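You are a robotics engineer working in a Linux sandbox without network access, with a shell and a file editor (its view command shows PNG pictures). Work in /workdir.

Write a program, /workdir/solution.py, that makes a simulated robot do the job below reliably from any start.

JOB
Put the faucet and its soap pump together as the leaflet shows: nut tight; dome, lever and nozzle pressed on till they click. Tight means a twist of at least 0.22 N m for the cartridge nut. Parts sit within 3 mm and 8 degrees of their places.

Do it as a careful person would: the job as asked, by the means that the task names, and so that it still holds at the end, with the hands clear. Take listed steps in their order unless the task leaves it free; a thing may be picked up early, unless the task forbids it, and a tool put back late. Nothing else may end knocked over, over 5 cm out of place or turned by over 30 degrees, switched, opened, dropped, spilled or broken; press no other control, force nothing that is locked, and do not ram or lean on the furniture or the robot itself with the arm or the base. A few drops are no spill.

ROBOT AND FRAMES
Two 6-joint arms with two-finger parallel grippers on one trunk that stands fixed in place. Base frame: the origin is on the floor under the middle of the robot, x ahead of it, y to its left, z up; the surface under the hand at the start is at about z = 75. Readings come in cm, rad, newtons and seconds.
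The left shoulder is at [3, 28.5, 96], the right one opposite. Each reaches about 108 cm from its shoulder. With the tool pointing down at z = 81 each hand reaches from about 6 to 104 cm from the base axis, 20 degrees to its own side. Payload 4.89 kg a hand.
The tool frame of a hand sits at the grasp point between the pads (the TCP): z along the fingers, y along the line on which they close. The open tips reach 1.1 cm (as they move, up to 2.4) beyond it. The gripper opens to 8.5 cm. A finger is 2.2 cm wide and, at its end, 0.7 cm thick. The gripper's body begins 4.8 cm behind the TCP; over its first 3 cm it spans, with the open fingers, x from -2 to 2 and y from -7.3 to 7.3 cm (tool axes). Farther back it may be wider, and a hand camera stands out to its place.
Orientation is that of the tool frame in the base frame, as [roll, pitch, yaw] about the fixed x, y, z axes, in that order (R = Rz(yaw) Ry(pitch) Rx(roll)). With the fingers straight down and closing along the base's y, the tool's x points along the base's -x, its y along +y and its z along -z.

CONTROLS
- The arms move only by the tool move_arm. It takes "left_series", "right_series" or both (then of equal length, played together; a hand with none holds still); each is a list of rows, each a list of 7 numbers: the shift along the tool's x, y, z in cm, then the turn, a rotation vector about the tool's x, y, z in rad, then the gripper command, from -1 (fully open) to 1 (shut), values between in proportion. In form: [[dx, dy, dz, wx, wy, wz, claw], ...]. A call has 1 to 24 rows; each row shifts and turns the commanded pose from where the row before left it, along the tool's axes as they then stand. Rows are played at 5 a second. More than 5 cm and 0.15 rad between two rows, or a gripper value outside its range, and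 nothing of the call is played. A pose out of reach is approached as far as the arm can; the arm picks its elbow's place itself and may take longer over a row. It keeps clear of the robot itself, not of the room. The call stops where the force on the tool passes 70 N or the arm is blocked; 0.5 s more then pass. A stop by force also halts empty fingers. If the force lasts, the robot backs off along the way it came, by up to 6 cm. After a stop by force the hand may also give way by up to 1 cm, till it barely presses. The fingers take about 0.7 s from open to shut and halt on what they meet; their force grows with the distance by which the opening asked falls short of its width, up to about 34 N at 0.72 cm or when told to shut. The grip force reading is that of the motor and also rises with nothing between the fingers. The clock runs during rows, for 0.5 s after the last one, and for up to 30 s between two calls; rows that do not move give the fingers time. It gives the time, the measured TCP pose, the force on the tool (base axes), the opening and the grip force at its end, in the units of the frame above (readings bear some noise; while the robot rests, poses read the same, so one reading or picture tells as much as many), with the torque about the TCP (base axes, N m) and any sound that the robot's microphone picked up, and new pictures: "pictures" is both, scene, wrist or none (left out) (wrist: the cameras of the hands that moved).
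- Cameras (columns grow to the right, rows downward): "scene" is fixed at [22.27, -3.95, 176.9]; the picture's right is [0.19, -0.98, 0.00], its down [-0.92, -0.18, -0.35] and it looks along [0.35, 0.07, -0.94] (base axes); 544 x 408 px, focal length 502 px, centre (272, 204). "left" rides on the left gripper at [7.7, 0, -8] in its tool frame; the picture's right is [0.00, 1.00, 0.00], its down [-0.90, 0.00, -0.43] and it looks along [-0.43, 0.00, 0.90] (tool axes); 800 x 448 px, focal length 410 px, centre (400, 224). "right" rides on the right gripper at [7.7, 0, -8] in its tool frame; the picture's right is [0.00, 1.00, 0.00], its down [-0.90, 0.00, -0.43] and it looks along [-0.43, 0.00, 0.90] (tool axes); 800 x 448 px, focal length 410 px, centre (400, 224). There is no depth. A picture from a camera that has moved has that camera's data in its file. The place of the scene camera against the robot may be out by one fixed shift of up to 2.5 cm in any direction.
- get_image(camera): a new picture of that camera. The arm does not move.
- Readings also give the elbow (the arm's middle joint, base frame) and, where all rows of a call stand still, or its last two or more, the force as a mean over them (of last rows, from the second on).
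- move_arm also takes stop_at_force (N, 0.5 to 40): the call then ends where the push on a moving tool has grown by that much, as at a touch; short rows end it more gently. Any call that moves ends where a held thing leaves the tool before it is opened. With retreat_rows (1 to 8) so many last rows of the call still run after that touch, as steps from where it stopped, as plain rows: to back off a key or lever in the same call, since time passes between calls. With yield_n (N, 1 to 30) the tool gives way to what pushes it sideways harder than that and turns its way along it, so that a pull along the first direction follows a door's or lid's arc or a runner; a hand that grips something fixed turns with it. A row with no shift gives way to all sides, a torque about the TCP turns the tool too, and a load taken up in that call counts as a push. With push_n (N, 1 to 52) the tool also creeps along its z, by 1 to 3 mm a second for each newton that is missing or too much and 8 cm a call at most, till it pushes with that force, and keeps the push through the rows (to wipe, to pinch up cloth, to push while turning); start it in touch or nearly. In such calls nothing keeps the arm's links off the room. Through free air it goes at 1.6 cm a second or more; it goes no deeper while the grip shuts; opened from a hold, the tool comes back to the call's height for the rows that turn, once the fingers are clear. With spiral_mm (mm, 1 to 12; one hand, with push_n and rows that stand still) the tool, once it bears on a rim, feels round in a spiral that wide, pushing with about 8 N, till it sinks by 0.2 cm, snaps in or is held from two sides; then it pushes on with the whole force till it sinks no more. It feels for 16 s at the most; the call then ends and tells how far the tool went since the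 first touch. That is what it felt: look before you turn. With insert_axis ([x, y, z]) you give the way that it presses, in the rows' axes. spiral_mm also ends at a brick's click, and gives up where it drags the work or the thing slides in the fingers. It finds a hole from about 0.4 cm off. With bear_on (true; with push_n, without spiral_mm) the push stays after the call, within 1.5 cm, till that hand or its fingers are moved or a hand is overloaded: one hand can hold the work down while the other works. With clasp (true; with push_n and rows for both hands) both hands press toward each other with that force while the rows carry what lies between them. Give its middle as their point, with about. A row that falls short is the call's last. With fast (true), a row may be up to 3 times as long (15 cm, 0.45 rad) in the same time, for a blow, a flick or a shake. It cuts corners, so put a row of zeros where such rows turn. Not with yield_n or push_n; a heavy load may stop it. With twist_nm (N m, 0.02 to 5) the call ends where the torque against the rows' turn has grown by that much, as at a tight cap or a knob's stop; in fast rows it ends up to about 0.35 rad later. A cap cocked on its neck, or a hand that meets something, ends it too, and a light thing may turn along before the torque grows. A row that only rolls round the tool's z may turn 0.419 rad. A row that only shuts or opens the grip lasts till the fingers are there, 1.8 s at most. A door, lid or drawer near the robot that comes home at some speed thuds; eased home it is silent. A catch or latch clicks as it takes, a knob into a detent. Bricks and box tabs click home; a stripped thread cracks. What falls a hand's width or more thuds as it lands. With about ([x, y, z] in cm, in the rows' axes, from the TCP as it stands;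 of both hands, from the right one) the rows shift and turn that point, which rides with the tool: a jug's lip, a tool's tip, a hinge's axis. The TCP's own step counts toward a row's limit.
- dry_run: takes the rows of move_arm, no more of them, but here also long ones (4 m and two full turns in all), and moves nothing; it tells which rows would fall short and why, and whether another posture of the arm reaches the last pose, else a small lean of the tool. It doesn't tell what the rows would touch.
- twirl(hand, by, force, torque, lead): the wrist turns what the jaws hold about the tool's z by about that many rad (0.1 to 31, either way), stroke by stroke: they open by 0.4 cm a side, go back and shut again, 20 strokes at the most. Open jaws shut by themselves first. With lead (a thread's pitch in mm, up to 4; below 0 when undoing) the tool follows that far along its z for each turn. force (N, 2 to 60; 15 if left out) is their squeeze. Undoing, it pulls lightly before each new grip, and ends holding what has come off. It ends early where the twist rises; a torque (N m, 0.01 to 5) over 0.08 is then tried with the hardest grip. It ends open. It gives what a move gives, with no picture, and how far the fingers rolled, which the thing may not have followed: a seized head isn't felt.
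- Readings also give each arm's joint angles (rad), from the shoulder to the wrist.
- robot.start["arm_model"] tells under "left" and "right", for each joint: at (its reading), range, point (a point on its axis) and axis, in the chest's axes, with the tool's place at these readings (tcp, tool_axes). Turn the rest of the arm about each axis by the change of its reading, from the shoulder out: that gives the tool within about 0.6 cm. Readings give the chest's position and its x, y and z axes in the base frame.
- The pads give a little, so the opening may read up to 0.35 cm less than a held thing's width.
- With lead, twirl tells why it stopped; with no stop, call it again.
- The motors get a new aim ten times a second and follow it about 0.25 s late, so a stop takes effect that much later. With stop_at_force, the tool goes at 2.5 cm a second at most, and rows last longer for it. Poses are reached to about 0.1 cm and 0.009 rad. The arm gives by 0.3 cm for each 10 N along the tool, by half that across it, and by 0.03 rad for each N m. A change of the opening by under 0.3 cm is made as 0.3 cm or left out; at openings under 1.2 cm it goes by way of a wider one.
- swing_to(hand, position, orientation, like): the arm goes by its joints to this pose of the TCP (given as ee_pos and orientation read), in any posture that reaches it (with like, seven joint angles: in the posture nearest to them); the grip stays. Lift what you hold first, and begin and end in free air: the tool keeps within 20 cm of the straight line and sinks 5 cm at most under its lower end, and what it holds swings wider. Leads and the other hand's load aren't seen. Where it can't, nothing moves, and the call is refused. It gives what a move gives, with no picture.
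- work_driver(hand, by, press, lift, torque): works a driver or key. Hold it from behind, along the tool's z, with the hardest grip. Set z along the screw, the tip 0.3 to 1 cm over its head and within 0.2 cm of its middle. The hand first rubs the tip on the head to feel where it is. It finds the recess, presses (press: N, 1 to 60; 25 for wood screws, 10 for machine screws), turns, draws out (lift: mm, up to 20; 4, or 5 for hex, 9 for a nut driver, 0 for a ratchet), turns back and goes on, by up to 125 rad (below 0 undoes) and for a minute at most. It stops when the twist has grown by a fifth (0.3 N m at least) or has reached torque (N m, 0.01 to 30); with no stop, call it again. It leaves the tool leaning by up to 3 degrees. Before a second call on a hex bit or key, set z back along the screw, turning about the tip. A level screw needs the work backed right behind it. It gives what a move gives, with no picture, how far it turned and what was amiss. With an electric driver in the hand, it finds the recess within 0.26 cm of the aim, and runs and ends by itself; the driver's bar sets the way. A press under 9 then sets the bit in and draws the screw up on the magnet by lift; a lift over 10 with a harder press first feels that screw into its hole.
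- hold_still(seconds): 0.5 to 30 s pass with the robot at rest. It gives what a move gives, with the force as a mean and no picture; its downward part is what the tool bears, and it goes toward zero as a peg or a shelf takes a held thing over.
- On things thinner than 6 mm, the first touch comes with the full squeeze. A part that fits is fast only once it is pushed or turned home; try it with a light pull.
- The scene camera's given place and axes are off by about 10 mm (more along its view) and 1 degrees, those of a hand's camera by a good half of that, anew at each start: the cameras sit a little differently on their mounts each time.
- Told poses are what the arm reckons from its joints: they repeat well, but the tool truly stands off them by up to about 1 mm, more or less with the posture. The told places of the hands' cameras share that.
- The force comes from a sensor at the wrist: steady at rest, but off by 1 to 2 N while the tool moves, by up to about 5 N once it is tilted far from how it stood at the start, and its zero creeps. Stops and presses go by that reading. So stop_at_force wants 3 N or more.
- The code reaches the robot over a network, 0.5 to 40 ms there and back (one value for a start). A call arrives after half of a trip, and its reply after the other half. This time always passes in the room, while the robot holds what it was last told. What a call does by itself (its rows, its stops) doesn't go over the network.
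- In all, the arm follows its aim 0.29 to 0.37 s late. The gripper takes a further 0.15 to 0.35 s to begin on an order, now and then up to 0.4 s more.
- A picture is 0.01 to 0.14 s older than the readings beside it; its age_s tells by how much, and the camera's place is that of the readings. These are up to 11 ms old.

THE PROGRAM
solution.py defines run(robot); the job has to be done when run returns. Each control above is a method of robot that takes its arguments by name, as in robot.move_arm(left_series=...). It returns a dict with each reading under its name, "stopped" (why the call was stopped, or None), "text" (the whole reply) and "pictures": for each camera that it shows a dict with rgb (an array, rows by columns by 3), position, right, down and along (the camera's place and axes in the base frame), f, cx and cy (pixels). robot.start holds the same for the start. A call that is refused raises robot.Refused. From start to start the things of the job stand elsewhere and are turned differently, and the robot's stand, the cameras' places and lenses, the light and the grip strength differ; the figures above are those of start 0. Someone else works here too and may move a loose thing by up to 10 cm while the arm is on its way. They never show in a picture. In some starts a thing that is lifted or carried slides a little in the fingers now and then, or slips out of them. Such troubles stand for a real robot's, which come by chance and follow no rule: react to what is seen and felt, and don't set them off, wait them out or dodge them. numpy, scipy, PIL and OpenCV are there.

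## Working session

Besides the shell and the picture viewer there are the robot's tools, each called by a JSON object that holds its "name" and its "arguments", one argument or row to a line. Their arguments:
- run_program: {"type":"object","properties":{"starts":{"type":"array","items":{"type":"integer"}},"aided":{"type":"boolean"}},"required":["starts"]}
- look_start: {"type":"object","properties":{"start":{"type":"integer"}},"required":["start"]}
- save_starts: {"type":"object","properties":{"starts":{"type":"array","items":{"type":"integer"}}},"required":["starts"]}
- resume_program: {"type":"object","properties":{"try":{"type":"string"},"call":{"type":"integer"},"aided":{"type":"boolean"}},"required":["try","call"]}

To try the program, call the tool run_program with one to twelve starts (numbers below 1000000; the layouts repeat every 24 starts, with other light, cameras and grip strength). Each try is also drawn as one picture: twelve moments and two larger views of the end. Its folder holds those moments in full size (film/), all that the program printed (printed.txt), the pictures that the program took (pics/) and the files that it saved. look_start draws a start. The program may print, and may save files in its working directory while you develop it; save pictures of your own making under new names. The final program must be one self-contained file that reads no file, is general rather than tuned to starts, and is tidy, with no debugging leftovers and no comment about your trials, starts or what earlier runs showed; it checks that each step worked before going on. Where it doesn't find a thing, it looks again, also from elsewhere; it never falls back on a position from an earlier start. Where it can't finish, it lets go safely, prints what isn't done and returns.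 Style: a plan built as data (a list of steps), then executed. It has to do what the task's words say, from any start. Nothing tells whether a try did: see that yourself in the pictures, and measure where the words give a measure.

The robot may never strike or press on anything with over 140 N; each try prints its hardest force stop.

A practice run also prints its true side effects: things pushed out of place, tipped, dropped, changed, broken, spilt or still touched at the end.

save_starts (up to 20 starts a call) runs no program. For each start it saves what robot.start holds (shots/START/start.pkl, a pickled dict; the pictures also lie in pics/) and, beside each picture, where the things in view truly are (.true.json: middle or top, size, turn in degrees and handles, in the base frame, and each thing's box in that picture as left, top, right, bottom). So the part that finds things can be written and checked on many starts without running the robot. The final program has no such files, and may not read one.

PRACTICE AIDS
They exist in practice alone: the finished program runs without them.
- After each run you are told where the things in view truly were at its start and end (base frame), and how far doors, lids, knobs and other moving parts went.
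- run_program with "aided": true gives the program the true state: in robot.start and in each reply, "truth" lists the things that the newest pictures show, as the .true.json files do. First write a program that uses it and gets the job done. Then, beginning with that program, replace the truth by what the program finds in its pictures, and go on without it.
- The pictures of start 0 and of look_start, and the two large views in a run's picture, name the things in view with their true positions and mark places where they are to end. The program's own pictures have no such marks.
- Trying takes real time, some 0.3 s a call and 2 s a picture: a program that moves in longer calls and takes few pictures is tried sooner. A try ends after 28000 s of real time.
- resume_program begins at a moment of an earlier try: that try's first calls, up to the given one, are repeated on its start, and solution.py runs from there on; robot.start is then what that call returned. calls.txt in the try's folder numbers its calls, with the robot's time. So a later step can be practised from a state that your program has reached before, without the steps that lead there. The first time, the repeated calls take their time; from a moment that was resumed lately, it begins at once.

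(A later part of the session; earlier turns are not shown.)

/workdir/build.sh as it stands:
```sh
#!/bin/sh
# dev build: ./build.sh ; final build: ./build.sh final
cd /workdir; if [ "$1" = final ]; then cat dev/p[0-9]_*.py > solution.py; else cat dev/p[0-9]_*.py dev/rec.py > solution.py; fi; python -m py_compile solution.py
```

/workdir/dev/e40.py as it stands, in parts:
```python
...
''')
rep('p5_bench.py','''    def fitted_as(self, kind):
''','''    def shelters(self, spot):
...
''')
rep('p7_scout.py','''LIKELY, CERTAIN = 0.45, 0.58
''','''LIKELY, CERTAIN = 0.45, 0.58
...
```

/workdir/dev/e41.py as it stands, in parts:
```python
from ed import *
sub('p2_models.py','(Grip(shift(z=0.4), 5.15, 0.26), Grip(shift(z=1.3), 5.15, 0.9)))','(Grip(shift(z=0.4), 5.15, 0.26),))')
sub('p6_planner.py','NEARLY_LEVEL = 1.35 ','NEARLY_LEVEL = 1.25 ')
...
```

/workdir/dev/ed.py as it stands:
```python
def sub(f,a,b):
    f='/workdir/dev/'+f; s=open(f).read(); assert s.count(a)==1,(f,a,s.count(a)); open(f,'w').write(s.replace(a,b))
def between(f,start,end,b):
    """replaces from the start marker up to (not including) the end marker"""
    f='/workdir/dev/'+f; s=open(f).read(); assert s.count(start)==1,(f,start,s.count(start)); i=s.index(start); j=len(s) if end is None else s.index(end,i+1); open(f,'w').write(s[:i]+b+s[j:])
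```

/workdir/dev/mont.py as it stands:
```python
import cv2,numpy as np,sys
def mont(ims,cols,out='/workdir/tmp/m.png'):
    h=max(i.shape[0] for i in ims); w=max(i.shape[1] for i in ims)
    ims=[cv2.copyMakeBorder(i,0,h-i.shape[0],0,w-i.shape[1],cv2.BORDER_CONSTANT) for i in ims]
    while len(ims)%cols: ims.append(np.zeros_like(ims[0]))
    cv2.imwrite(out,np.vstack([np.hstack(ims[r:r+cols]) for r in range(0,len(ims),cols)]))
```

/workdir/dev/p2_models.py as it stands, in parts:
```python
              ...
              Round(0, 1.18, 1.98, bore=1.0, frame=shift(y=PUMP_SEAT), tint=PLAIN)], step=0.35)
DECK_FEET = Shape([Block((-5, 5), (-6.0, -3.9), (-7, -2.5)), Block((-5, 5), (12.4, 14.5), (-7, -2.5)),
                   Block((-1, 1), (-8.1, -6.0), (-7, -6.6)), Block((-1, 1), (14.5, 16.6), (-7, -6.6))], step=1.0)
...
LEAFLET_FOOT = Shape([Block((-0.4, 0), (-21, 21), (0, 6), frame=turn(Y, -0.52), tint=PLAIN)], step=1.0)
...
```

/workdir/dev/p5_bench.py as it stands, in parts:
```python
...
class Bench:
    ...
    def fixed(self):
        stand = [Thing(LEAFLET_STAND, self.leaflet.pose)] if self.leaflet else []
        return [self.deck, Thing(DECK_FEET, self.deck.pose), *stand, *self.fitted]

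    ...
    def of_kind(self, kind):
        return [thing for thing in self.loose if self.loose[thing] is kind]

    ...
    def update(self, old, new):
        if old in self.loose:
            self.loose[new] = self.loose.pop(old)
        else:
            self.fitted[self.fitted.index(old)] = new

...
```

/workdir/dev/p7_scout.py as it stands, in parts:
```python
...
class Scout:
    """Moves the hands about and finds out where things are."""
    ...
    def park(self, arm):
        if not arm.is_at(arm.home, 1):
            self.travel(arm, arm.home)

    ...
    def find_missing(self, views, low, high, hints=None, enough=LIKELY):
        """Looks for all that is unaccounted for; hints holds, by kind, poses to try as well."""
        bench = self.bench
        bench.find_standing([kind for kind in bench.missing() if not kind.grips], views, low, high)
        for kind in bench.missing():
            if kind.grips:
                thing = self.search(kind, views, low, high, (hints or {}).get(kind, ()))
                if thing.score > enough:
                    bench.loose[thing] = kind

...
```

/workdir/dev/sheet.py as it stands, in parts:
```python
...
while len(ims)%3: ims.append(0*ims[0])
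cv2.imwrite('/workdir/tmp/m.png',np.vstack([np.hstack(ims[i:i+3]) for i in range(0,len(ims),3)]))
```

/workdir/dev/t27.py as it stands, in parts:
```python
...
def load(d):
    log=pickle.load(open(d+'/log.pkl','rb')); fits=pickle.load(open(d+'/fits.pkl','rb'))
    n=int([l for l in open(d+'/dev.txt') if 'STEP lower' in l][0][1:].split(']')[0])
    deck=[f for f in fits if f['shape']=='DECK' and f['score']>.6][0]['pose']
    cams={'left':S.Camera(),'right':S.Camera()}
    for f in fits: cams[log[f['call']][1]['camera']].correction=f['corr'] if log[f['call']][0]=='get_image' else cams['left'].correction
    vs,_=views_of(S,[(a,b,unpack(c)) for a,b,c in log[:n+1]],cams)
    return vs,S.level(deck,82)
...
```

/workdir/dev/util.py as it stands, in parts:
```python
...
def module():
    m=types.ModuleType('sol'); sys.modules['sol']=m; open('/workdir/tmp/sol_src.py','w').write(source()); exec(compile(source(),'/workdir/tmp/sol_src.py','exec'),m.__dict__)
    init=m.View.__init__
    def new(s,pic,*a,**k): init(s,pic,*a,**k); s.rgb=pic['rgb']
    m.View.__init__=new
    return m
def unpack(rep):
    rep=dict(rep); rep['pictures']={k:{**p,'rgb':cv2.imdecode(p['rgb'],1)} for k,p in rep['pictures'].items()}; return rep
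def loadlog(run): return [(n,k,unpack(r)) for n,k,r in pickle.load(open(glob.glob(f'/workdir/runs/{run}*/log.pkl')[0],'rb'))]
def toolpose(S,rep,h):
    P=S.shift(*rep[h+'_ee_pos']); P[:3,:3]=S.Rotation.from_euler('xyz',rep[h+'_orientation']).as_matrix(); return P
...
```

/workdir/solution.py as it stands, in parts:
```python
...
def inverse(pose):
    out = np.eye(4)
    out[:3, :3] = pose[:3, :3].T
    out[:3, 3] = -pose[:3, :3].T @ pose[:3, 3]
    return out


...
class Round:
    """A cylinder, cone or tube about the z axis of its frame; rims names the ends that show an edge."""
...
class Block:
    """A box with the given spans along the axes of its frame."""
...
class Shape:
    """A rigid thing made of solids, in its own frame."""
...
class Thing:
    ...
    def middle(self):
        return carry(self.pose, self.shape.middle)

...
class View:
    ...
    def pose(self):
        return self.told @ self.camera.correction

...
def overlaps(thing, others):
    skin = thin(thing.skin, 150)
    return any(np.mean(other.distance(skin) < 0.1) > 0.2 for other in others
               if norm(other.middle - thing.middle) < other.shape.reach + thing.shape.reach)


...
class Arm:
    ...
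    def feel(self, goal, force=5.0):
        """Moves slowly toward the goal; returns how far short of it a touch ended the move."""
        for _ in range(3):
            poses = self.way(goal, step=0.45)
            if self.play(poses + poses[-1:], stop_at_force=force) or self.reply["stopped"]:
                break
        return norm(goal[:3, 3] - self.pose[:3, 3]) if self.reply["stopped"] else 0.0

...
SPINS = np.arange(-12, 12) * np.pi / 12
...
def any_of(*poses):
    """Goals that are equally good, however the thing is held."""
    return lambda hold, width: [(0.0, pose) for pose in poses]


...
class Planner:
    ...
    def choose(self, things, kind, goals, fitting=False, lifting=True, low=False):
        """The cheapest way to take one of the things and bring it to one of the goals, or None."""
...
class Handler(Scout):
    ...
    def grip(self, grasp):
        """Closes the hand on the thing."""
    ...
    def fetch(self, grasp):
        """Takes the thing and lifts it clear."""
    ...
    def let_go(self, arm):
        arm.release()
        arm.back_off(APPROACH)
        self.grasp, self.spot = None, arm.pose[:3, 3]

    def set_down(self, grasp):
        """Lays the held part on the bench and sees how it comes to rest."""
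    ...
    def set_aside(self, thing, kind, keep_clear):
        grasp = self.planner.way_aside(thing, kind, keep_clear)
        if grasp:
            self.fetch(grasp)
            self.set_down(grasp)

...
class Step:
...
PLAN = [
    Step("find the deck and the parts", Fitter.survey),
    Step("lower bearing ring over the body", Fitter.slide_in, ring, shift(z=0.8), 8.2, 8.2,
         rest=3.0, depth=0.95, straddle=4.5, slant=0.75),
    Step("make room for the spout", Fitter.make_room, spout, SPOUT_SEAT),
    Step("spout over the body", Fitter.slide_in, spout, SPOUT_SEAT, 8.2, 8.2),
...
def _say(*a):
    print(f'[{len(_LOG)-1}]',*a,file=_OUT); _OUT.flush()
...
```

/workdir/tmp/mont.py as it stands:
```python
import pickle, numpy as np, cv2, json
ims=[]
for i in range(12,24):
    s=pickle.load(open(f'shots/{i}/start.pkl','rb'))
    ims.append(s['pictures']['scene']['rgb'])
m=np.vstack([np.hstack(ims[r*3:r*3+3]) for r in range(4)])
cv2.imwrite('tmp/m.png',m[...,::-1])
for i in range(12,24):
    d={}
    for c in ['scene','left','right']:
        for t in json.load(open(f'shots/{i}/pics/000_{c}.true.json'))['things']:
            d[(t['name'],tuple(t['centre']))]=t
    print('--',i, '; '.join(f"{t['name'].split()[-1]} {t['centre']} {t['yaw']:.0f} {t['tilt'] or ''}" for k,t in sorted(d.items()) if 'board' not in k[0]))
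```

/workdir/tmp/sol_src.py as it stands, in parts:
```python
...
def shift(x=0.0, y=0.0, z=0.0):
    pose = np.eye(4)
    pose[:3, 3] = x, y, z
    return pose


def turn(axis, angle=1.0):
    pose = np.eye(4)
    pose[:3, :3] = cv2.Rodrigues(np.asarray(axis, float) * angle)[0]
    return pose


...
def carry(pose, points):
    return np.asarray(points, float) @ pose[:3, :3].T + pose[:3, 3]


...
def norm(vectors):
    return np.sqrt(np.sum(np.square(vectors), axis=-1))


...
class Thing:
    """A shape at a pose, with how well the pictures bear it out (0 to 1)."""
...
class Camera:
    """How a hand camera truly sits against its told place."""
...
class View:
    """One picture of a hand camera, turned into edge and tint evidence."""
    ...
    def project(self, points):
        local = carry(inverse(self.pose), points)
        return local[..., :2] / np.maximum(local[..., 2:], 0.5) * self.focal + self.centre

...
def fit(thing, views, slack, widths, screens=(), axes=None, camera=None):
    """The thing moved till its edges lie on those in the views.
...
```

{"name": "run_program", "arguments": {
  "starts": [1015],
  "aided": true
}}

```text
start 1015: the program ran to its end; ended at 846 s after 319 calls; force stops 0; side effects: none; picture: runs/039_start1015/film.png
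truly, at the start (base frame, cm): bearing ring middle [62.0, -2.1, 75.4], turned 142.0 degrees; bearing ring middle [64.1, -25.0, 75.4], turned -138.0 degrees; swivel spout middle [63.0, 1.0, 77.9], turned 7.0 degrees; faucet cartridge middle [54.7, -21.2, 78.2], turned 11.0 degrees; soap pump middle [66.6, 32.9, 77.9], turned -111.0 degrees; cartridge nut middle [79.2, -16.5, 75.9], turned -73.0 degrees; dome cover middle [83.3, 5.8, 76.3], turned 121.0 degrees; faucet lever middle [89.2, -28.4, 76.9], turned -35.0 degrees; pump nozzle middle [53.0, 15.4, 76.2], turned -12.0 degrees; pump block middle [77.0, 30.5, 76.0], turned -90.0 degrees; spout rest middle [71.0, 20.5, 77.5], turned -90.0 degrees; kick board clip middle [60.8, -40.5, 75.7], turned -90.0 degrees
truly, at the end (base frame, cm): bearing ring middle [71.5, 3.5, 88.7], turned 115.0 degrees; bearing ring middle [71.5, 3.5, 83.2], turned -109.0 degrees; swivel spout middle [64.1, 3.5, 87.6], turned -90.0 degrees; soap pump middle [71.5, -7.4, 83.1], turned -120.0 degrees; dome cover middle [71.5, 3.5, 90.4], turned 120.0 degrees; faucet lever middle [68.4, 3.4, 94.0], turned -89.0 degrees; pump nozzle middle [69.2, -7.4, 85.8], turned -91.0 degrees; oak kick board middle [68.0, -49.9, 80.4], turned -180.0 degrees; kick board clip middle [60.8, -40.5, 75.7], turned -90.0 degrees; board rest middle [68.0, -49.2, 76.3], turned 180.0 degrees; kick board clip middle [73.8, -40.5, 75.7], turned -90.0 degrees
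The faucet and its soap pump are assembled.
```

```bash
cd /workdir; grep -E "STEP|TROUBLE|CHOOSE|EXAMINE|swing" runs/039_start1015/dev.txt | cut -c1-200 | head -70
```

```text
[0] STEP find the deck and the parts 0
[44] STEP lower bearing ring over the body 0
[44] CHOOSE bearing ring right cost 3.4 at [ 64.09 -25.01  74.97] open 1.4 grip 0 slant 0.0 goal [72.  3. 83.] 0.0 spin 180.0 slide [0. 0.] cpu 1.4
[61] STEP make room for the spout 0
[61] CHOOSE bearing ring right cost 12.1 at [62.02 -2.09 74.97] open 1.4 grip 0 slant 15.0 goal [72.  3. 88.] 0.0 spin -150.0 slide [ 0.  -1.5] cpu 2.2
[61] CHOOSE bearing ring right cost 3.9 at [62.02 -2.09 74.97] open 1.4 grip 0 slant 0.0 goal [ 64. -20.  75.] 0.0 spin -180.0 slide [0. 0.] cpu 0.4
[61] CHOOSE spout right cost 8.4 at [62.05  9.14 75.7 ] open 1.4 grip 1 slant 31.0 goal [ 71. -19.  76.] 14.0 spin 0.0 slide [0. 0.] cpu 10.6
[83] EXAMINE spout at [ 67.58 -25.56  78.07] -> 0.65 [ 67.66 -25.63  77.72] lean 14.0 cpu 5
[83] CHOOSE bearing ring right cost 4.0 at [62.02 -2.09 74.97] open 1.4 grip 0 slant 0.0 goal [58. -8. 75.] 0.0 spin -180.0 slide [0. 0.] cpu 0.4
[104] EXAMINE bearing ring at [58.47 -7.47 75.32] -> 0.83 [58.44 -7.46 75.35] lean 0.0 cpu 1
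[104] CHOOSE dome left cost 3.3 at [83.28  5.82 74.99] open 1.4 grip 0 slant 0.0 goal [72.  3. 89.] 0.0 spin 150.0 slide [0. 0.] cpu 0.6
[104] STEP spout over the body 0
[104] CHOOSE spout right cost 3.9 at [ 71.56 -18.73  75.68] open 1.4 grip 0 slant 14.0 goal [72.  3. 84.] 0.0 spin 0.0 slide [0. 0.] cpu 0.3
[123] STEP upper bearing ring over the body 0
[123] CHOOSE bearing ring right cost 3.1 at [58.44 -7.46 74.95] open 1.4 grip 0 slant 0.0 goal [72.  3. 88.] 0.0 spin -120.0 slide [0. 0.] cpu 1.1
[140] STEP cartridge into the body, key in the slot 0
[140] CHOOSE cartridge right cost 3.3 at [ 54.63 -21.05  74.95] open 1.4 grip 0 slant 0.0 goal [72.  3. 87.] 0.0 spin 0.0 slide [0. 0.] cpu 0.2
[157] STEP cartridge nut screwed tight 0
[157] CHOOSE cartridge nut right cost 3.4 at [ 79.24 -16.47  75.  ] open 1.4 grip 0 slant 0.0 goal [72.  3. 89.] 0.0 spin 165.0 slide [0. 0.] cpu 0.8
[175] CHOOSE cartridge nut left cost 3.7 at [71.51  3.49 89.53] open 1.4 grip 0 slant 0.0 goal [72.  3. 90.] 0.0 spin 135.0 slide [0. 0.] cpu 0.5
[189] STEP dome pressed on 0
[189] CHOOSE dome left cost 3.5 at [83.28  5.82 74.99] open 1.4 grip 0 slant 0.0 goal [72.  3. 89.] 0.0 spin 150.0 slide [0. 0.] cpu 0.5
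[208] STEP lever pressed on 0
[208] CHOOSE lever right cost 3.7 at [ 91.   -25.85  74.94] open 1.4 grip 0 slant 0.0 goal [72.  3. 92.] 0.0 spin 0.0 slide [0. 0.] cpu 0.2
[230] STEP soap pump into its flange 0
[230] CHOOSE soap pump left cost 2.9 at [66.59 32.97 75.01] open 1.4 grip 0 slant 0.0 goal [72. -8. 80.] 0.0 spin -180.0 slide [0. 0.] cpu 0.8
[249] STEP nozzle pressed on 0
[249] CHOOSE nozzle left cost 3.2 at [53.41 17.69 74.98] open 1.4 grip 0 slant 0.0 goal [72. -8. 85.] 0.0 spin -15.0 slide [0. 0.] cpu 0.3
[269] STEP nozzle facing front 0
[275] CHOOSE nozzle right cost 3.5 at [71.55 -7.48 84.62] open 1.4 grip 1 slant 0.0 goal [72. -8. 85.] 0.0 spin -0.0 slide [0. 0.] cpu 0.5
[292] STEP spout facing front 0
[299] CHOOSE spout left cost 5.2 at [71.55  3.5  83.6 ] open 1.4 grip 2 slant 22.0 goal [72.  3. 84.] 0.0 spin 0.0 slide [0. 0.] cpu 3.7
```

```bash
cd /workdir && md5sum solution.py dev/final_035.py && grep -c TROUBLE runs/039_start1015/dev.txt; sed -n 60,88p runs/034_start1015/calls.txt | tr '\n' ';'; ls shots | tr '\n' ' '; ls runs | tail -3
```

```text
a09209b39c98228b71ceb36f1888c928  solution.py
1d50f9e5290ef28f6028cffa4b4e00f9  dev/final_035.py
0
60 152.5 s move_arm;61 152.5 s get_image;62 186.4 s move_arm;63 186.4 s get_image;64 187.8 s move_arm;65 190.9 s move_arm;66 192.5 s move_arm;67 192.6 s get_image;68 194.0 s move_arm;69 196.1 s move_arm;70 201.7 s move_arm;71 203.9 s move_arm;72 203.9 s get_image;73 208.2 s move_arm;74 210.3 s move_arm;75 211.6 s move_arm;76 213.5 s move_arm;77 219.1 s move_arm;78 220.1 s move_arm;79 220.2 s get_image;80 224.5 s move_arm;81 224.6 s get_image;82 229.0 s move_arm;83 229.0 s get_image;84 237.3 s move_arm;85 242.1 s move_arm;86 242.1 s get_image;87 246.6 s move_arm;88 246.6 s get_image;0 1 10 100 101 102 103 104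 105 106 107 108 109 11 12 13 14 15 16 17 18 19 2 20 21 22 23 3 30 31 32 33 34 35 36 37 38 39 4 40 41 42 43 44 45 46 47 48 49 5 50 51 52 53 54 55 56 57 58 59 6 60 61 62 63 64 65 66 67 68 69 7 70 71 72 73 74 75 76 77 78 79 8 80 81 82 83 84 85 86 87 88 89 9 90 91 92 93 94 95 96 97 98 99 037_start1042
038_start0
039_start1015
```

{"name": "save_starts", "arguments": {
  "starts": [1015]
}}

```text
shots/1015: start.pkl, pics/000_scene.true.json, pics/000_right.true.json, pics/000_left.true.json
```

```bash
cd /workdir && python3 - <<'E'
import pickle,numpy as np
st=pickle.load(open('shots/1015/start.pkl','rb'))
def plain(x):
    if isinstance(x,dict): return {k:plain(v) for k,v in x.items()}
    if isinstance(x,(list,tuple,np.ndarray)): return [plain(v) for v in x]
    return x.item() if isinstance(x,np.generic) else x
open('dev/x_resume.py','w').write(f'''
_MODEL={plain(st['arm_model'])!r}
_CHEST={plain(st['chest position'])!r}
_run2=run
def run(robot):
    robot.start.setdefault('arm_model',_MODEL); robot.start.setdefault('chest position',_CHEST)
    _run2(robot)
''')
E
./build.sh && cat dev/x_resume.py >> solution.py
```

```text
(no output)
```

{"name": "resume_program", "arguments": {
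  "try": "034_start1015",
  "call": 82
}}

```text
start 1015: the program ran to its end; ended at 2211 s after 700 calls; force stops 0; side effects: none; picture: runs/041_start1015/film.png
truly, at the start (base frame, cm): bearing ring middle [62.0, -2.1, 75.4], turned 142.0 degrees; bearing ring middle [64.1, -25.0, 75.4], turned -138.0 degrees; swivel spout middle [63.0, 1.0, 77.9], turned 7.0 degrees; faucet cartridge middle [54.7, -21.2, 78.2], turned 11.0 degrees; soap pump middle [66.6, 32.9, 77.9], turned -111.0 degrees; cartridge nut middle [79.2, -16.5, 75.9], turned -73.0 degrees; dome cover middle [83.3, 5.8, 76.3], turned 121.0 degrees; faucet lever middle [89.2, -28.4, 76.9], turned -35.0 degrees; pump nozzle middle [53.0, 15.4, 76.2], turned -12.0 degrees; pump block middle [77.0, 30.5, 76.0], turned -90.0 degrees; spout rest middle [71.0, 20.5, 77.5], turned -90.0 degrees; kick board clip middle [60.8, -40.5, 75.7], turned -90.0 degrees
truly, at the end (base frame, cm): bearing ring middle [71.4, 3.5, 88.7], turned -155.0 degrees; bearing ring middle [71.5, 3.5, 83.2], turned -87.0 degrees; swivel spout middle [64.1, 3.5, 87.6], turned -90.0 degrees; soap pump middle [71.5, -7.5, 83.1], turned 41.0 degrees; dome cover middle [71.5, 3.5, 90.4], turned 121.0 degrees; faucet lever middle [68.4, 3.5, 94.0], turned -90.0 degrees; pump nozzle middle [69.2, -7.5, 85.8], turned -90.0 degrees; oak kick board middle [68.0, -49.9, 80.4], turned -180.0 degrees; kick board clip middle [60.8, -40.5, 75.7], turned -90.0 degrees; board rest middle [68.0, -49.2, 76.3], turned 180.0 degrees; kick board clip middle [73.8, -40.5, 75.7], turned -90.0 degrees
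The faucet and its soap pump are assembled.
```

```bash
cd /workdir; d=$(ls -d runs/040*); echo $d; grep -E "STEP|TROUBLE|CHOOSE|EXAMINE|swing" $d/dev.txt | cut -c1-190 | head -60
```

```text
ls: cannot access 'runs/040*': No such file or directory
grep: /dev.txt: No such file or directory
```

```bash
cd /workdir && d=runs/041_start1015; grep -E "STEP|TROUBLE|CHOOSE|EXAMINE|swing" $d/dev.txt | cut -c1-175 | head -110
```

```text
[0] STEP find the deck and the parts 229
[51] EXAMINE bearing ring at [ 91.04 -49.67  77.52] -> 0.42 [ 89.9  -52.93  77.41] lean 82.0 cpu 5
[58] EXAMINE bearing ring at [ 96.97 -52.67  77.69] -> 0.44 [ 98.06 -55.7   77.34] lean 56.0 cpu 5
[65] EXAMINE bearing ring at [101.78 -32.48  78.04] -> 0.22 [105.4  -31.    77.48] lean 63.0 cpu 4
[72] EXAMINE bearing ring at [ 91.04 -49.67  77.52] -> 0.44 [ 89.93 -52.97  77.43] lean 82.0 cpu 5
[79] EXAMINE bearing ring at [ 96.97 -52.67  77.69] -> 0.34 [ 94.12 -49.83  77.56] lean 87.0 cpu 3
[86] EXAMINE bearing ring at [101.78 -32.48  78.04] -> 0.2 [106.22 -36.43  77.43] lean 70.0 cpu 3
[86] STEP lower bearing ring over the body 0
[137] EXAMINE bearing ring at [71.49  3.56 83.16] -> 0.76 [71.46  3.53 83.17] lean 0.0 cpu 2
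[144] EXAMINE bearing ring at [71.49  3.56 83.16] -> 0.72 [71.49  3.51 83.17] lean 0.0 cpu 2
[144] STEP make room for the spout 0
[144] CHOOSE dome left cost 3.3 at [83.25  5.84 75.01] open 1.4 grip 0 slant 0.0 goal [72.  3. 89.] 0.0 spin 150.0 slide [0. 0.] cpu 0.6
[144] CHOOSE bearing ring left cost 18.3 at [71.49  3.51 82.77] open 1.4 grip 0 slant 0.0 goal [72.  3. 88.] 0.0 spin -150.0 slide [0.61 0.35] cpu 8.9
[144] CHOOSE bearing ring right cost 12.2 at [71.49  3.51 82.77] open 1.4 grip 0 slant 0.0 goal [58. -8. 75.] 0.0 spin 45.0 slide [0. 0.] cpu 8.8
[144] CHOOSE bearing ring right cost 12.2 at [71.49  3.51 82.77] open 1.4 grip 0 slant 0.0 goal [58. -8. 75.] 0.0 spin 45.0 slide [0. 0.] cpu 7.6
[144] CHOOSE bearing ring right cost 12.2 at [71.49  3.51 82.77] open 1.4 grip 0 slant 0.0 goal [58. -8. 75.] 0.0 spin 45.0 slide [0. 0.] cpu 6.8
[151] TROUBLE the fingers met something on their way to the bearing ring
[165] EXAMINE bearing ring at [89.35 18.29 77.51] -> 0.25 [89.7  20.46 77.4 ] lean 74.0 cpu 4
[172] EXAMINE bearing ring at [90.15  5.25 77.63] -> 0.3 [90.32  5.23 77.42] lean 84.0 cpu 5
[179] EXAMINE bearing ring at [68.46  3.92 84.4 ] -> 0.28 [68.89  1.45 84.49] lean 81.0 cpu 6
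[179] CHOOSE dome left cost 3.3 at [83.25  5.84 75.01] open 1.4 grip 0 slant 0.0 goal [72.  3. 89.] 0.0 spin 150.0 slide [0. 0.] cpu 0.7
[179] STEP spout over the body 0
[179] CHOOSE spout right cost 3.9 at [ 71.6  -18.64  75.71] open 1.4 grip 0 slant 14.0 goal [72.  3. 84.] 0.0 spin 0.0 slide [0. 0.] cpu 0.4
[198] STEP upper bearing ring over the body 0
[256] EXAMINE bearing ring at [69.6  -1.85 75.26] -> 0.61 [69.64 -1.79 75.4 ] lean 1.0 cpu 8
[256] CHOOSE bearing ring right cost 33.6 at [69.64 -1.79 75.  ] open 1.4 grip 0 slant 68.0 goal [61. -7. 75.] 1.0 spin -165.0 slide [-7.36 -4.25] cpu 9.8
[256] CHOOSE bearing ring right cost 33.6 at [69.64 -1.79 75.  ] open 1.4 grip 0 slant 68.0 goal [61. -7. 75.] 1.0 spin -165.0 slide [-7.36 -4.25] cpu 9.3
[256] CHOOSE bearing ring right cost 22.9 at [69.64 -1.79 75.  ] open 1.4 grip 0 slant 68.0 goal [61. -7. 75.] 1.0 spin -180.0 slide [-8.5 -0. ] cpu 9.6
[256] CHOOSE bearing ring right cost 22.9 at [69.64 -1.79 75.  ] open 1.4 grip 0 slant 68.0 goal [61. -7. 75.] 1.0 spin -180.0 slide [-8.5 -0. ] cpu 9.7
[256] CHOOSE spout left cost 4.1 at [71.51  3.49 83.62] open 1.4 grip 0 slant 0.0 goal [72.  3. 84.] 0.0 spin 0.0 slide [0. 0.] cpu 0.8
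[266] CHOOSE bearing ring right cost 22.9 at [69.64 -1.79 75.  ] open 1.4 grip 0 slant 68.0 goal [61. -7. 75.] 1.0 spin -180.0 slide [-8.5 -0. ] cpu 10.1
[266] CHOOSE bearing ring right cost 33.6 at [69.64 -1.79 75.  ] open 1.4 grip 0 slant 68.0 goal [61. -7. 75.] 1.0 spin -165.0 slide [-7.36 -4.25] cpu 8.7
[266] CHOOSE bearing ring right cost 22.9 at [69.64 -1.79 75.  ] open 1.4 grip 0 slant 68.0 goal [61. -7. 75.] 1.0 spin -180.0 slide [-8.5 -0. ] cpu 10.8
[266] CHOOSE bearing ring right cost 22.9 at [69.64 -1.79 75.  ] open 1.4 grip 0 slant 68.0 goal [61. -7. 75.] 1.0 spin -180.0 slide [-8.5 -0. ] cpu 10.4
[269] swing_to r 0 {'hand': 'right', 'position': [61.45139690986277, -1.8123391652066512, 111.0], 'orientation': [3.1370904242133193, -1.1890922040275347, 0.007080457492202097
[285] swing_to r 0 {'hand': 'right', 'position': [50.0, -45.50643908114295, 110.46458899851395], 'orientation': [3.141592653589793, -0.44499999999999984, 1.5707963267948966], 
[291] EXAMINE bearing ring at [60.61 -6.76 75.32] -> 0.81 [60.66 -6.83 75.4 ] lean 0.0 cpu 1
[291] CHOOSE bearing ring right cost 3.0 at [60.66 -6.83 75.  ] open 1.4 grip 0 slant 0.0 goal [72.  3. 88.] 0.0 spin 15.0 slide [0. 0.] cpu 0.7
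[308] STEP cartridge into the body, key in the slot 0
[308] CHOOSE cartridge right cost 3.3 at [ 54.7  -21.1   74.95] open 1.4 grip 0 slant 0.0 goal [72.  3. 87.] 0.0 spin 0.0 slide [0. 0.] cpu 0.3
[327] STEP cartridge nut screwed tight 0
[327] CHOOSE cartridge nut right cost 3.4 at [ 79.29 -16.45  75.  ] open 1.4 grip 0 slant 0.0 goal [72.  3. 89.] 0.0 spin 165.0 slide [0. 0.] cpu 1.1
[345] CHOOSE cartridge nut right cost 3.8 at [71.51  3.49 89.5 ] open 1.4 grip 0 slant 0.0 goal [72.  3. 89.] 0.0 spin -150.0 slide [0. 0.] cpu 0.6
[357] STEP dome pressed on 0
[357] CHOOSE dome left cost 3.5 at [83.25  5.84 75.01] open 1.4 grip 0 slant 0.0 goal [72.  3. 89.] 0.0 spin 150.0 slide [0. 0.] cpu 0.7
[379] STEP lever pressed on 0
[379] CHOOSE lever right cost 3.7 at [ 91.03 -25.78  74.96] open 1.4 grip 0 slant 0.0 goal [72.  3. 92.] 0.0 spin 0.0 slide [0. 0.] cpu 0.3
[401] STEP soap pump into its flange 0
[401] CHOOSE soap pump left cost 2.9 at [66.55 32.99 74.99] open 1.4 grip 0 slant 0.0 goal [72. -8. 80.] 0.0 spin 180.0 slide [0. 0.] cpu 0.9
[411] TROUBLE the part slipped out of the fingers
[424] EXAMINE soap pump at [66.78 29.82 76.15] -> 0.49 [66.77 29.79 76.25] lean 78.0 cpu 9
[431] EXAMINE soap pump at [81.72 36.62 76.27] -> 0.14 [86.99 39.46 76.89] lean 65.0 cpu 6
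[438] EXAMINE soap pump at [61.58 37.57 77.93] -> 0.16 [66.79 32.64 76.28] lean 102.0 cpu 7
[438] CHOOSE soap pump left cost 12.9 at [66.74 32.65 75.66] open 1.4 grip 0 slant 23.0 goal [72. -8. 80.] 0.0 spin 166.0 slide [0. 0.] cpu 0.8
[438] CHOOSE soap pump left cost 13.0 at [66.74 32.65 75.66] open 1.4 grip 0 slant 3.0 goal [60. 13. 76.] 79.0 spin -179.0 slide [0. 0.] cpu 1.2
[466] TROUBLE the soap pump does not go into its place
[480] EXAMINE soap pump at [ 61.21 -19.6   76.19] -> 0.55 [ 61.32 -19.78  76.21] lean 79.0 cpu 9
[485] CHOOSE soap pump right cost 8.0 at [ 58.54 -20.45  75.63] open 1.4 grip 0 slant 50.0 goal [72. -8. 80.] 0.0 spin -180.0 slide [0. 0.] cpu 0.6
[501] STEP nozzle pressed on 0
[501] CHOOSE nozzle left cost 3.2 at [53.39 17.63 74.99] open 1.4 grip 0 slant 0.0 goal [72. -8. 85.] 0.0 spin -15.0 slide [0. 0.] cpu 0.2
[511] TROUBLE the part slipped out of the fingers
[524] EXAMINE nozzle at [56.28 10.17 76.1 ] -> 0.58 [56.28 10.2  76.11] lean 1.0 cpu 10
[531] EXAMINE nozzle at [68.9  -0.94 83.1 ] -> 0.3 [67.48  2.37 85.22] lean 94.0 cpu 14
[538] EXAMINE nozzle at [67.41  3.18 85.28] -> 0.28 [69.25  1.24 83.03] lean 1.0 cpu 15
[538] CHOOSE nozzle left cost 3.2 at [57.43 12.16 74.93] open 1.4 grip 0 slant 1.0 goal [72. -8. 85.] 0.0 spin -15.0 slide [0. 0.] cpu 0.2
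[548] TROUBLE the part slipped out of the fingers
[561] EXAMINE nozzle at [59.44 22.37 77.08] -> 0.6 [59.22 22.52 76.34] lean 178.0 cpu 3
[561] CHOOSE nozzle left cost 17.4 at [58.06 20.53 77.46] open 1.4 grip 0 slant 47.0 goal [56.  9. 77.] 105.0 spin -120.0 slide [0. 0.] cpu 5.6
[585] EXAMINE nozzle at [58.3  10.34 75.78] -> 0.48 [58.48  9.79 75.81] lean 90.0 cpu 10
[585] CHOOSE nozzle right cost 10.4 at [56.01  9.16 76.1 ] open 1.4 grip 1 slant 23.0 goal [ 59. -19.  76.] 40.0 spin 150.0 slide [0. 0.] cpu 0.8
[610] EXAMINE nozzle at [ 61.34 -19.67  76.52] -> 0.57 [ 62.49 -19.79  75.87] lean 89.0 cpu 9
[610] CHOOSE nozzle right cost 7.9 at [ 60.36 -18.4   76.17] open 1.4 grip 1 slant 8.0 goal [ 59. -19.  76.] 32.0 spin 180.0 slide [0. 0.] cpu 0.5
[631] EXAMINE nozzle at [ 61.44 -19.65  76.58] -> 0.55 [ 61.5  -19.35  76.2 ] lean 1.0 cpu 9
[631] CHOOSE nozzle right cost 3.8 at [ 59.24 -19.11  75.01] open 1.4 grip 0 slant 1.0 goal [72. -8. 85.] 0.0 spin -30.0 slide [0. 0.] cpu 0.2
[651] STEP nozzle facing front 0
[657] CHOOSE nozzle right cost 3.5 at [71.52 -7.47 84.63] open 1.4 grip 1 slant 0.0 goal [72. -8. 85.] 0.0 spin 0.0 slide [0. 0.] cpu 0.5
[673] STEP spout facing front 0
[682] CHOOSE spout left cost 5.4 at [71.51  3.5  83.59] open 1.4 grip 3 slant 7.0 goal [72.  3. 84.] 0.0 spin 0.0 slide [0. 0.] cpu 4.6
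```

```bash
cd /workdir && d=runs/041_start1015; awk -F'[][]' '$2>=267 && $2<=286' $d/dev.txt | cut -c1-215; cd dev; python3 - <<'E'
from util import *
log=pickle.load(open('/workdir/runs/041_start1015/log.pkl','rb'))
for i in range(268,286):
    n,k,r=log[i]
    if 'right_force' in r: print(i,n,r['right_ee_pos'],r['right_force'],r['stopped'])
idx=[i for i in range(240,284) if log[i][2]['pictures']]
print(idx)
ims=[]
for i in idx[-9:]:
    p=list(log[i][2]['pictures'].values())[0]; im=cv2.imdecode(p['rgb'],1)[...,::-1]
    im=cv2.resize((255*(im/255.)**0.65).astype(np.uint8),(480,269),interpolation=cv2.INTER_AREA); cv2.putText(im,str(i),(5,22),0,.7,(0,255,255),2); ims.append(im)
cv2.imwrite('/workdir/tmp/m.png',np.vstack([np.hstack(ims[i:i+3]) for i in range(0,9,3)]))
E
```

```text
[269] swing_to r 0 {'hand': 'right', 'position': [61.45139690986277, -1.8123391652066512, 111.0], 'orientation': [3.1370904242133193, -1.1890922040275347, 0.007080457492202097], 'like': [-0.602, -0.106, 0.0, 1.761, 
[271]   fit RING 0.83 moved [ 0.06 -0.01 -0.  ] [ 0.   0.  -0.1] in deck [ 1.94  5.27 -7.  ]
[273] move_arm r 12 {'stop_at_force': 5.0} pos [66.46, -1.75, 77.47] F [-0.4, 1.0, -1.2] w 6.6 0.1 
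[274] move_arm r 5 {'stop_at_force': 5.0} pos [67.83, -1.85, 76.97] F [-0.5, 1.4, -0.9] w 6.6 0.0 
[276] move_arm r 1 {} pos [67.83, -1.84, 76.97] F [-0.6, 1.2, -1.0] w 5.08 28.8 
[279]   fit RING 0.9 moved [-0.07  0.02 -0.07] [-0.1 -0.3 -0.1] in deck [10.9  10.29 -4.12]
[279]   fit DECK 0.78 moved [ 0.05 -0.09 -0.07] [ 0.  -0.1  0. ] in deck [ 0.05 -0.09 -0.07]
[281] move_arm r 9 {'stop_at_force': 3.5} pos [58.78, -6.79, 76.96] F [0.2, 1.4, 0.0] w 5.08 28.4 stopped in row 9 (right hand): touch
[282] move_arm r 1 {} pos [58.78, -6.79, 76.95] F [-0.1, 1.3, -1.0] w 5.97 0.0 
[285] swing_to r 0 {'hand': 'right', 'position': [50.0, -45.50643908114295, 110.46458899851395], 'orientation': [3.141592653589793, -0.44499999999999984, 1.5707963267948966], 'like': [0.653, 0.154, 0.0, 1.649, 1.8, 
268 move_arm [50.05, -45.51, 110.5] [-1.3, -0.8, -0.6] None
269 swing_to [61.41, -1.77, 110.99] [0.3, 1.4, -0.8] None
270 move_arm [61.35, -1.85, 79.48] [-0.5, 1.2, -0.9] None
272 move_arm [61.93, -1.79, 79.38] [0.0, 1.0, -1.0] None
273 move_arm [66.46, -1.75, 77.47] [-0.4, 1.0, -1.2] None
274 move_arm [67.83, -1.85, 76.97] [-0.5, 1.4, -0.9] None
276 move_arm [67.83, -1.84, 76.97] [-0.6, 1.2, -1.0] None
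277 move_arm [59.38, -1.79, 80.02] [-0.3, 1.0, -1.6] None
278 move_arm [58.82, -6.88, 79.92] [-0.2, 1.4, -1.4] None
280 move_arm [58.7, -6.88, 79.99] [0.2, 1.6, -1.1] None
281 move_arm [58.78, -6.79, 76.96] [0.2, 1.4, 0.0] stopped in row 9 (right hand): the force on the tool changed by as much as was asked; the commanded pose now lies on the row's line, as far along as the tool got
282 move_arm [58.78, -6.79, 76.95] [-0.1, 1.3, -1.0] None
283 move_arm [52.26, -6.82, 79.58] [0.5, 1.2, -1.1] None
284 move_arm [52.22, -6.86, 111.01] [0.2, 1.0, -1.2] None
285 swing_to [49.94, -45.54, 110.51] [-1.7, -0.7, 0.1] None
[241, 243, 245, 247, 249, 252, 254, 256, 258, 262, 271, 275, 279]
```

View /workdir/tmp/m.png

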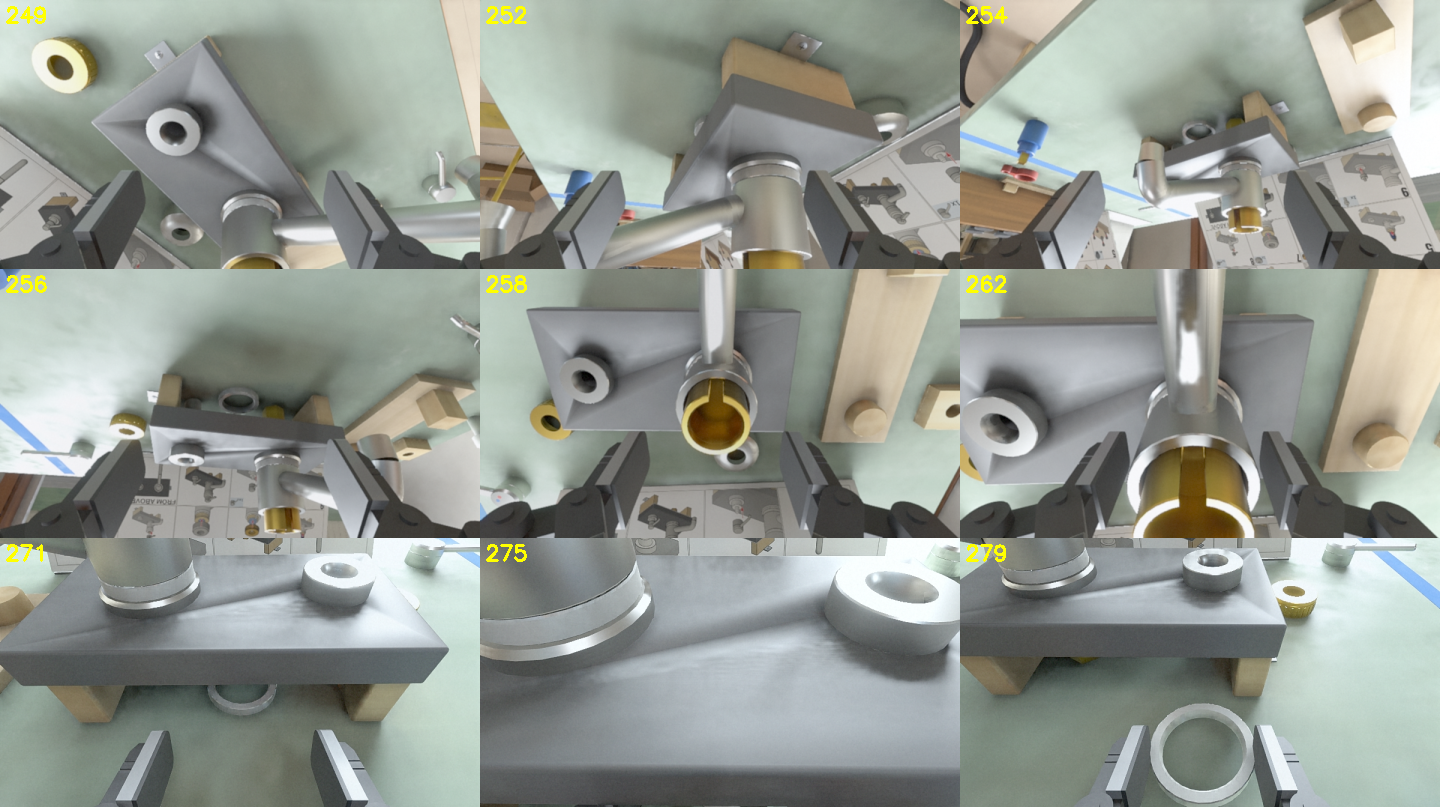

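```bash
cd /workdir/dev; python3 - <<'E'
from util import *
S=module()
log=pickle.load(open('/workdir/runs/041_start1015/log.pkl','rb'))
fits=pickle.load(open('/workdir/runs/041_start1015/fits.pkl','rb'))
deck=S.shift(71.5,3.5,82)@S.turn(S.Z,np.pi)
ims=[]
for i in (243,254,256,279):
    r=unpack(log[i][2]); h=list(r['pictures'])[0]; last=log[i-1][2]
    v=S.View(r['pictures'][h],S.Camera(),toolpose(S,last,h),last[h+'_grip_width'])
    d=S.fit(S.Thing(S.DECK,deck),[v],[.5,.5,.5,.02,.02,.02],(10,8,6,4,3,2))
    c=v.project(S.carry(d.pose,(0,0,-4.5))); w=6*v.focal/S.norm(S.carry(d.pose,(0,0,-4.5))-v.eye); s=400/(2*w)
    M=np.array([[s,0,200-s*c[0]],[0,s,200-s*c[1]]]); im=cv2.warpAffine((255*(v.rgb[...,::-1]/255.)**.55).astype(np.uint8),M,(400,400),flags=cv2.INTER_CUBIC)
    for z,col in ((-3.5,(255,0,255)),(-5,(0,0,255))):
        P=np.array([(2.5*np.cos(a),2.5*np.sin(a),z) for a in np.linspace(0,6.28,50)])
        for q in v.project(S.carry(d.pose,P))@M[:,:2].T+M[:,2]: cv2.circle(im,(int(q[0]),int(q[1])),1,col,-1)
    ims.append(im)
cv2.imwrite('/workdir/tmp/m.png',np.hstack(ims))
E
```

```text
(no output)
```

View /workdir/tmp/m.png

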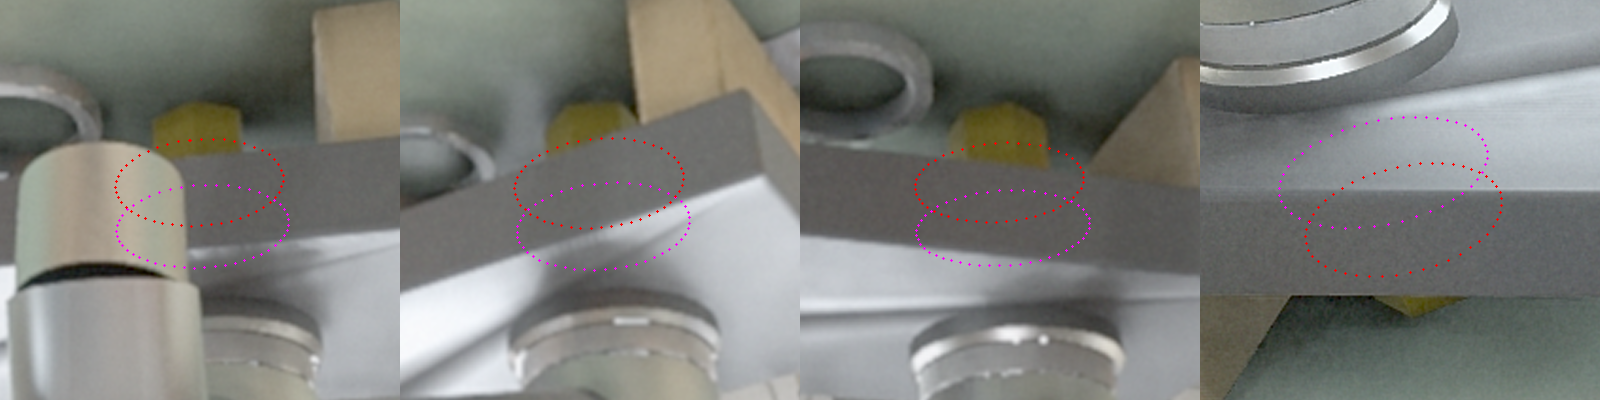

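```bash
cd /workdir/dev && python3 - <<'E'
from ed import *
between('p2_models.py','DECK_FEET = ','RING = ','''DECK_UNDERSIDE = Shape([Block((-5, 5), (-6.0, -3.9), (-7, -2.5)), Block((-1, 1), (-8.1, -6.0), (-7, -6.6)),
                        Block((-5, 5), (12.4, 14.5), (-7, -2.5)), Block((-1, 1), (14.5, 16.6), (-7, -6.6)),
                        Round(-7, -2.5, 1.5)], step=1.0)
''')
sub('p5_bench.py','Thing(DECK_FEET,','Thing(DECK_UNDERSIDE,')
sub('p7_scout.py','''                if thing.score > enough:
''','''                if thing.score > enough and not overlaps(thing, bench.of_kind(kind)):
''')
E
grep -n DECK_FEET *.py | grep -v '^e[0-9]\|^t[0-9]'; cat > x_hide.py <<'E'

# ---- test harness: after the survey, one part is pushed under the deck and the belief is put back
_survey=Scout.survey
def _hide(s,step):
    _survey(s,step)
    b=s.bench; deck=b.deck.pose
    n=int(abs(s.arms[0].robot.start['right_ee_pos'][0])*100)
    kind,x,y=[(nut,2.5,7),(nozzle,3,6),(lever,3,6.5),(dome,3.5,7),(ring,4.3,4),(ring,2.5,8)][n%6]
    for y in (y,y-1.5,y+1):
        thing=b.of_kind(kind)[0]; was=Thing(thing.shape,thing.pose,thing.score)
        for other in list(b.loose):
            local=carry(inverse(deck),other.skin)
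            if other is not thing and b.loose[other].grips and np.any((local[:,0]>5)&(local[:,0]<24)&(abs(local[:,1]-y)<6)):
                s.set_aside(other,b.loose[other],[Thing(LEAFLET_FOOT,deck@shift(k,y,-7)) for k in (8,14,20,26)])
        front=[deck@shift(12,y,-7)@turn(Z,a)@shift(*-kind.shape.middle[:2]) for a in ((0.5,-0.5,2.6,-2.6) if kind.keyed else SPINS[::2])]
        g=s.planner.choose([thing],kind,any_of(*front))
        if not g: continue
        s.fetch(g); s.set_down(g); thing=b.of_kind(kind)[-1]
        goal=deck@shift(x-carry(inverse(deck),thing.middle)[0])@inverse(deck)@thing.pose
        g=s.planner.choose([thing],kind,any_of(goal),low=True)
        if not g: break
        s.grip(g); arm=g.arm
        short=arm.feel(shift(*(goal[:3,3]-g.thing.pose[:3,3])*[1,1,0])@shift(z=0.05)@arm.pose)
        s.let_go(arm); b.update(g.thing,was); s.park(arm)
        print('hidden',kind.name,'at',x,y,'short',round(short,1)); _say('HIDDEN',kind.name,x,y,short); return
    print('not hidden',kind.name)
PLAN[0]=Step('survey and hide',_hide)
E
cd .. && ./build.sh && cat dev/x_hide.py >> solution.py && python3 - <<'E'
import pickle
for s in range(24):
    st=pickle.load(open(f'/workdir/shots/{s}/start.pkl','rb')); print(s,int(abs(st['right_ee_pos'][0])*100)%6,end=' | ')
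E
```

```text
final_035.py:265:DECK_FEET = Shape([Block((-5, 5), (-6.0, -3.9), (-7, -2.5)), Block((-5, 5), (12.4, 14.5), (-7, -2.5)),
final_035.py:944:        return [self.deck, Thing(DECK_FEET, self.deck.pose), *stand, *self.fitted]
good_021.py:265:DECK_FEET = Shape([Block((-5, 5), (-6.0, -3.9), (-7, -2.5)), Block((-5, 5), (12.4, 14.5), (-7, -2.5)),
good_021.py:926:        return [self.deck, Thing(DECK_FEET, self.deck.pose), *stand, *self.fitted]
good_031.py:265:DECK_FEET = Shape([Block((-5, 5), (-6.0, -3.9), (-7, -2.5)), Block((-5, 5), (12.4, 14.5), (-7, -2.5)),
good_031.py:938:        return [self.deck, Thing(DECK_FEET, self.deck.pose), *stand, *self.fitted]
good_033.py:265:DECK_FEET = Shape([Block((-5, 5), (-6.0, -3.9), (-7, -2.5)), Block((-5, 5), (12.4, 14.5), (-7, -2.5)),
good_033.py:944:        return [self.deck, Thing(DECK_FEET, self.deck.pose), *stand, *self.fitted]
0 3 | 1 0 | 2 2 | 3 5 | 4 4 | 5 1 | 6 3 | 7 3 | 8 4 | 9 3 | 10 0 | 11 1 | 12 1 | 13 4 | 14 5 | 15 3 | 16 1 | 17 5 | 18 2 | 19 0 | 20 1 | 21 2 | 22 4 | 23 2 | 
```

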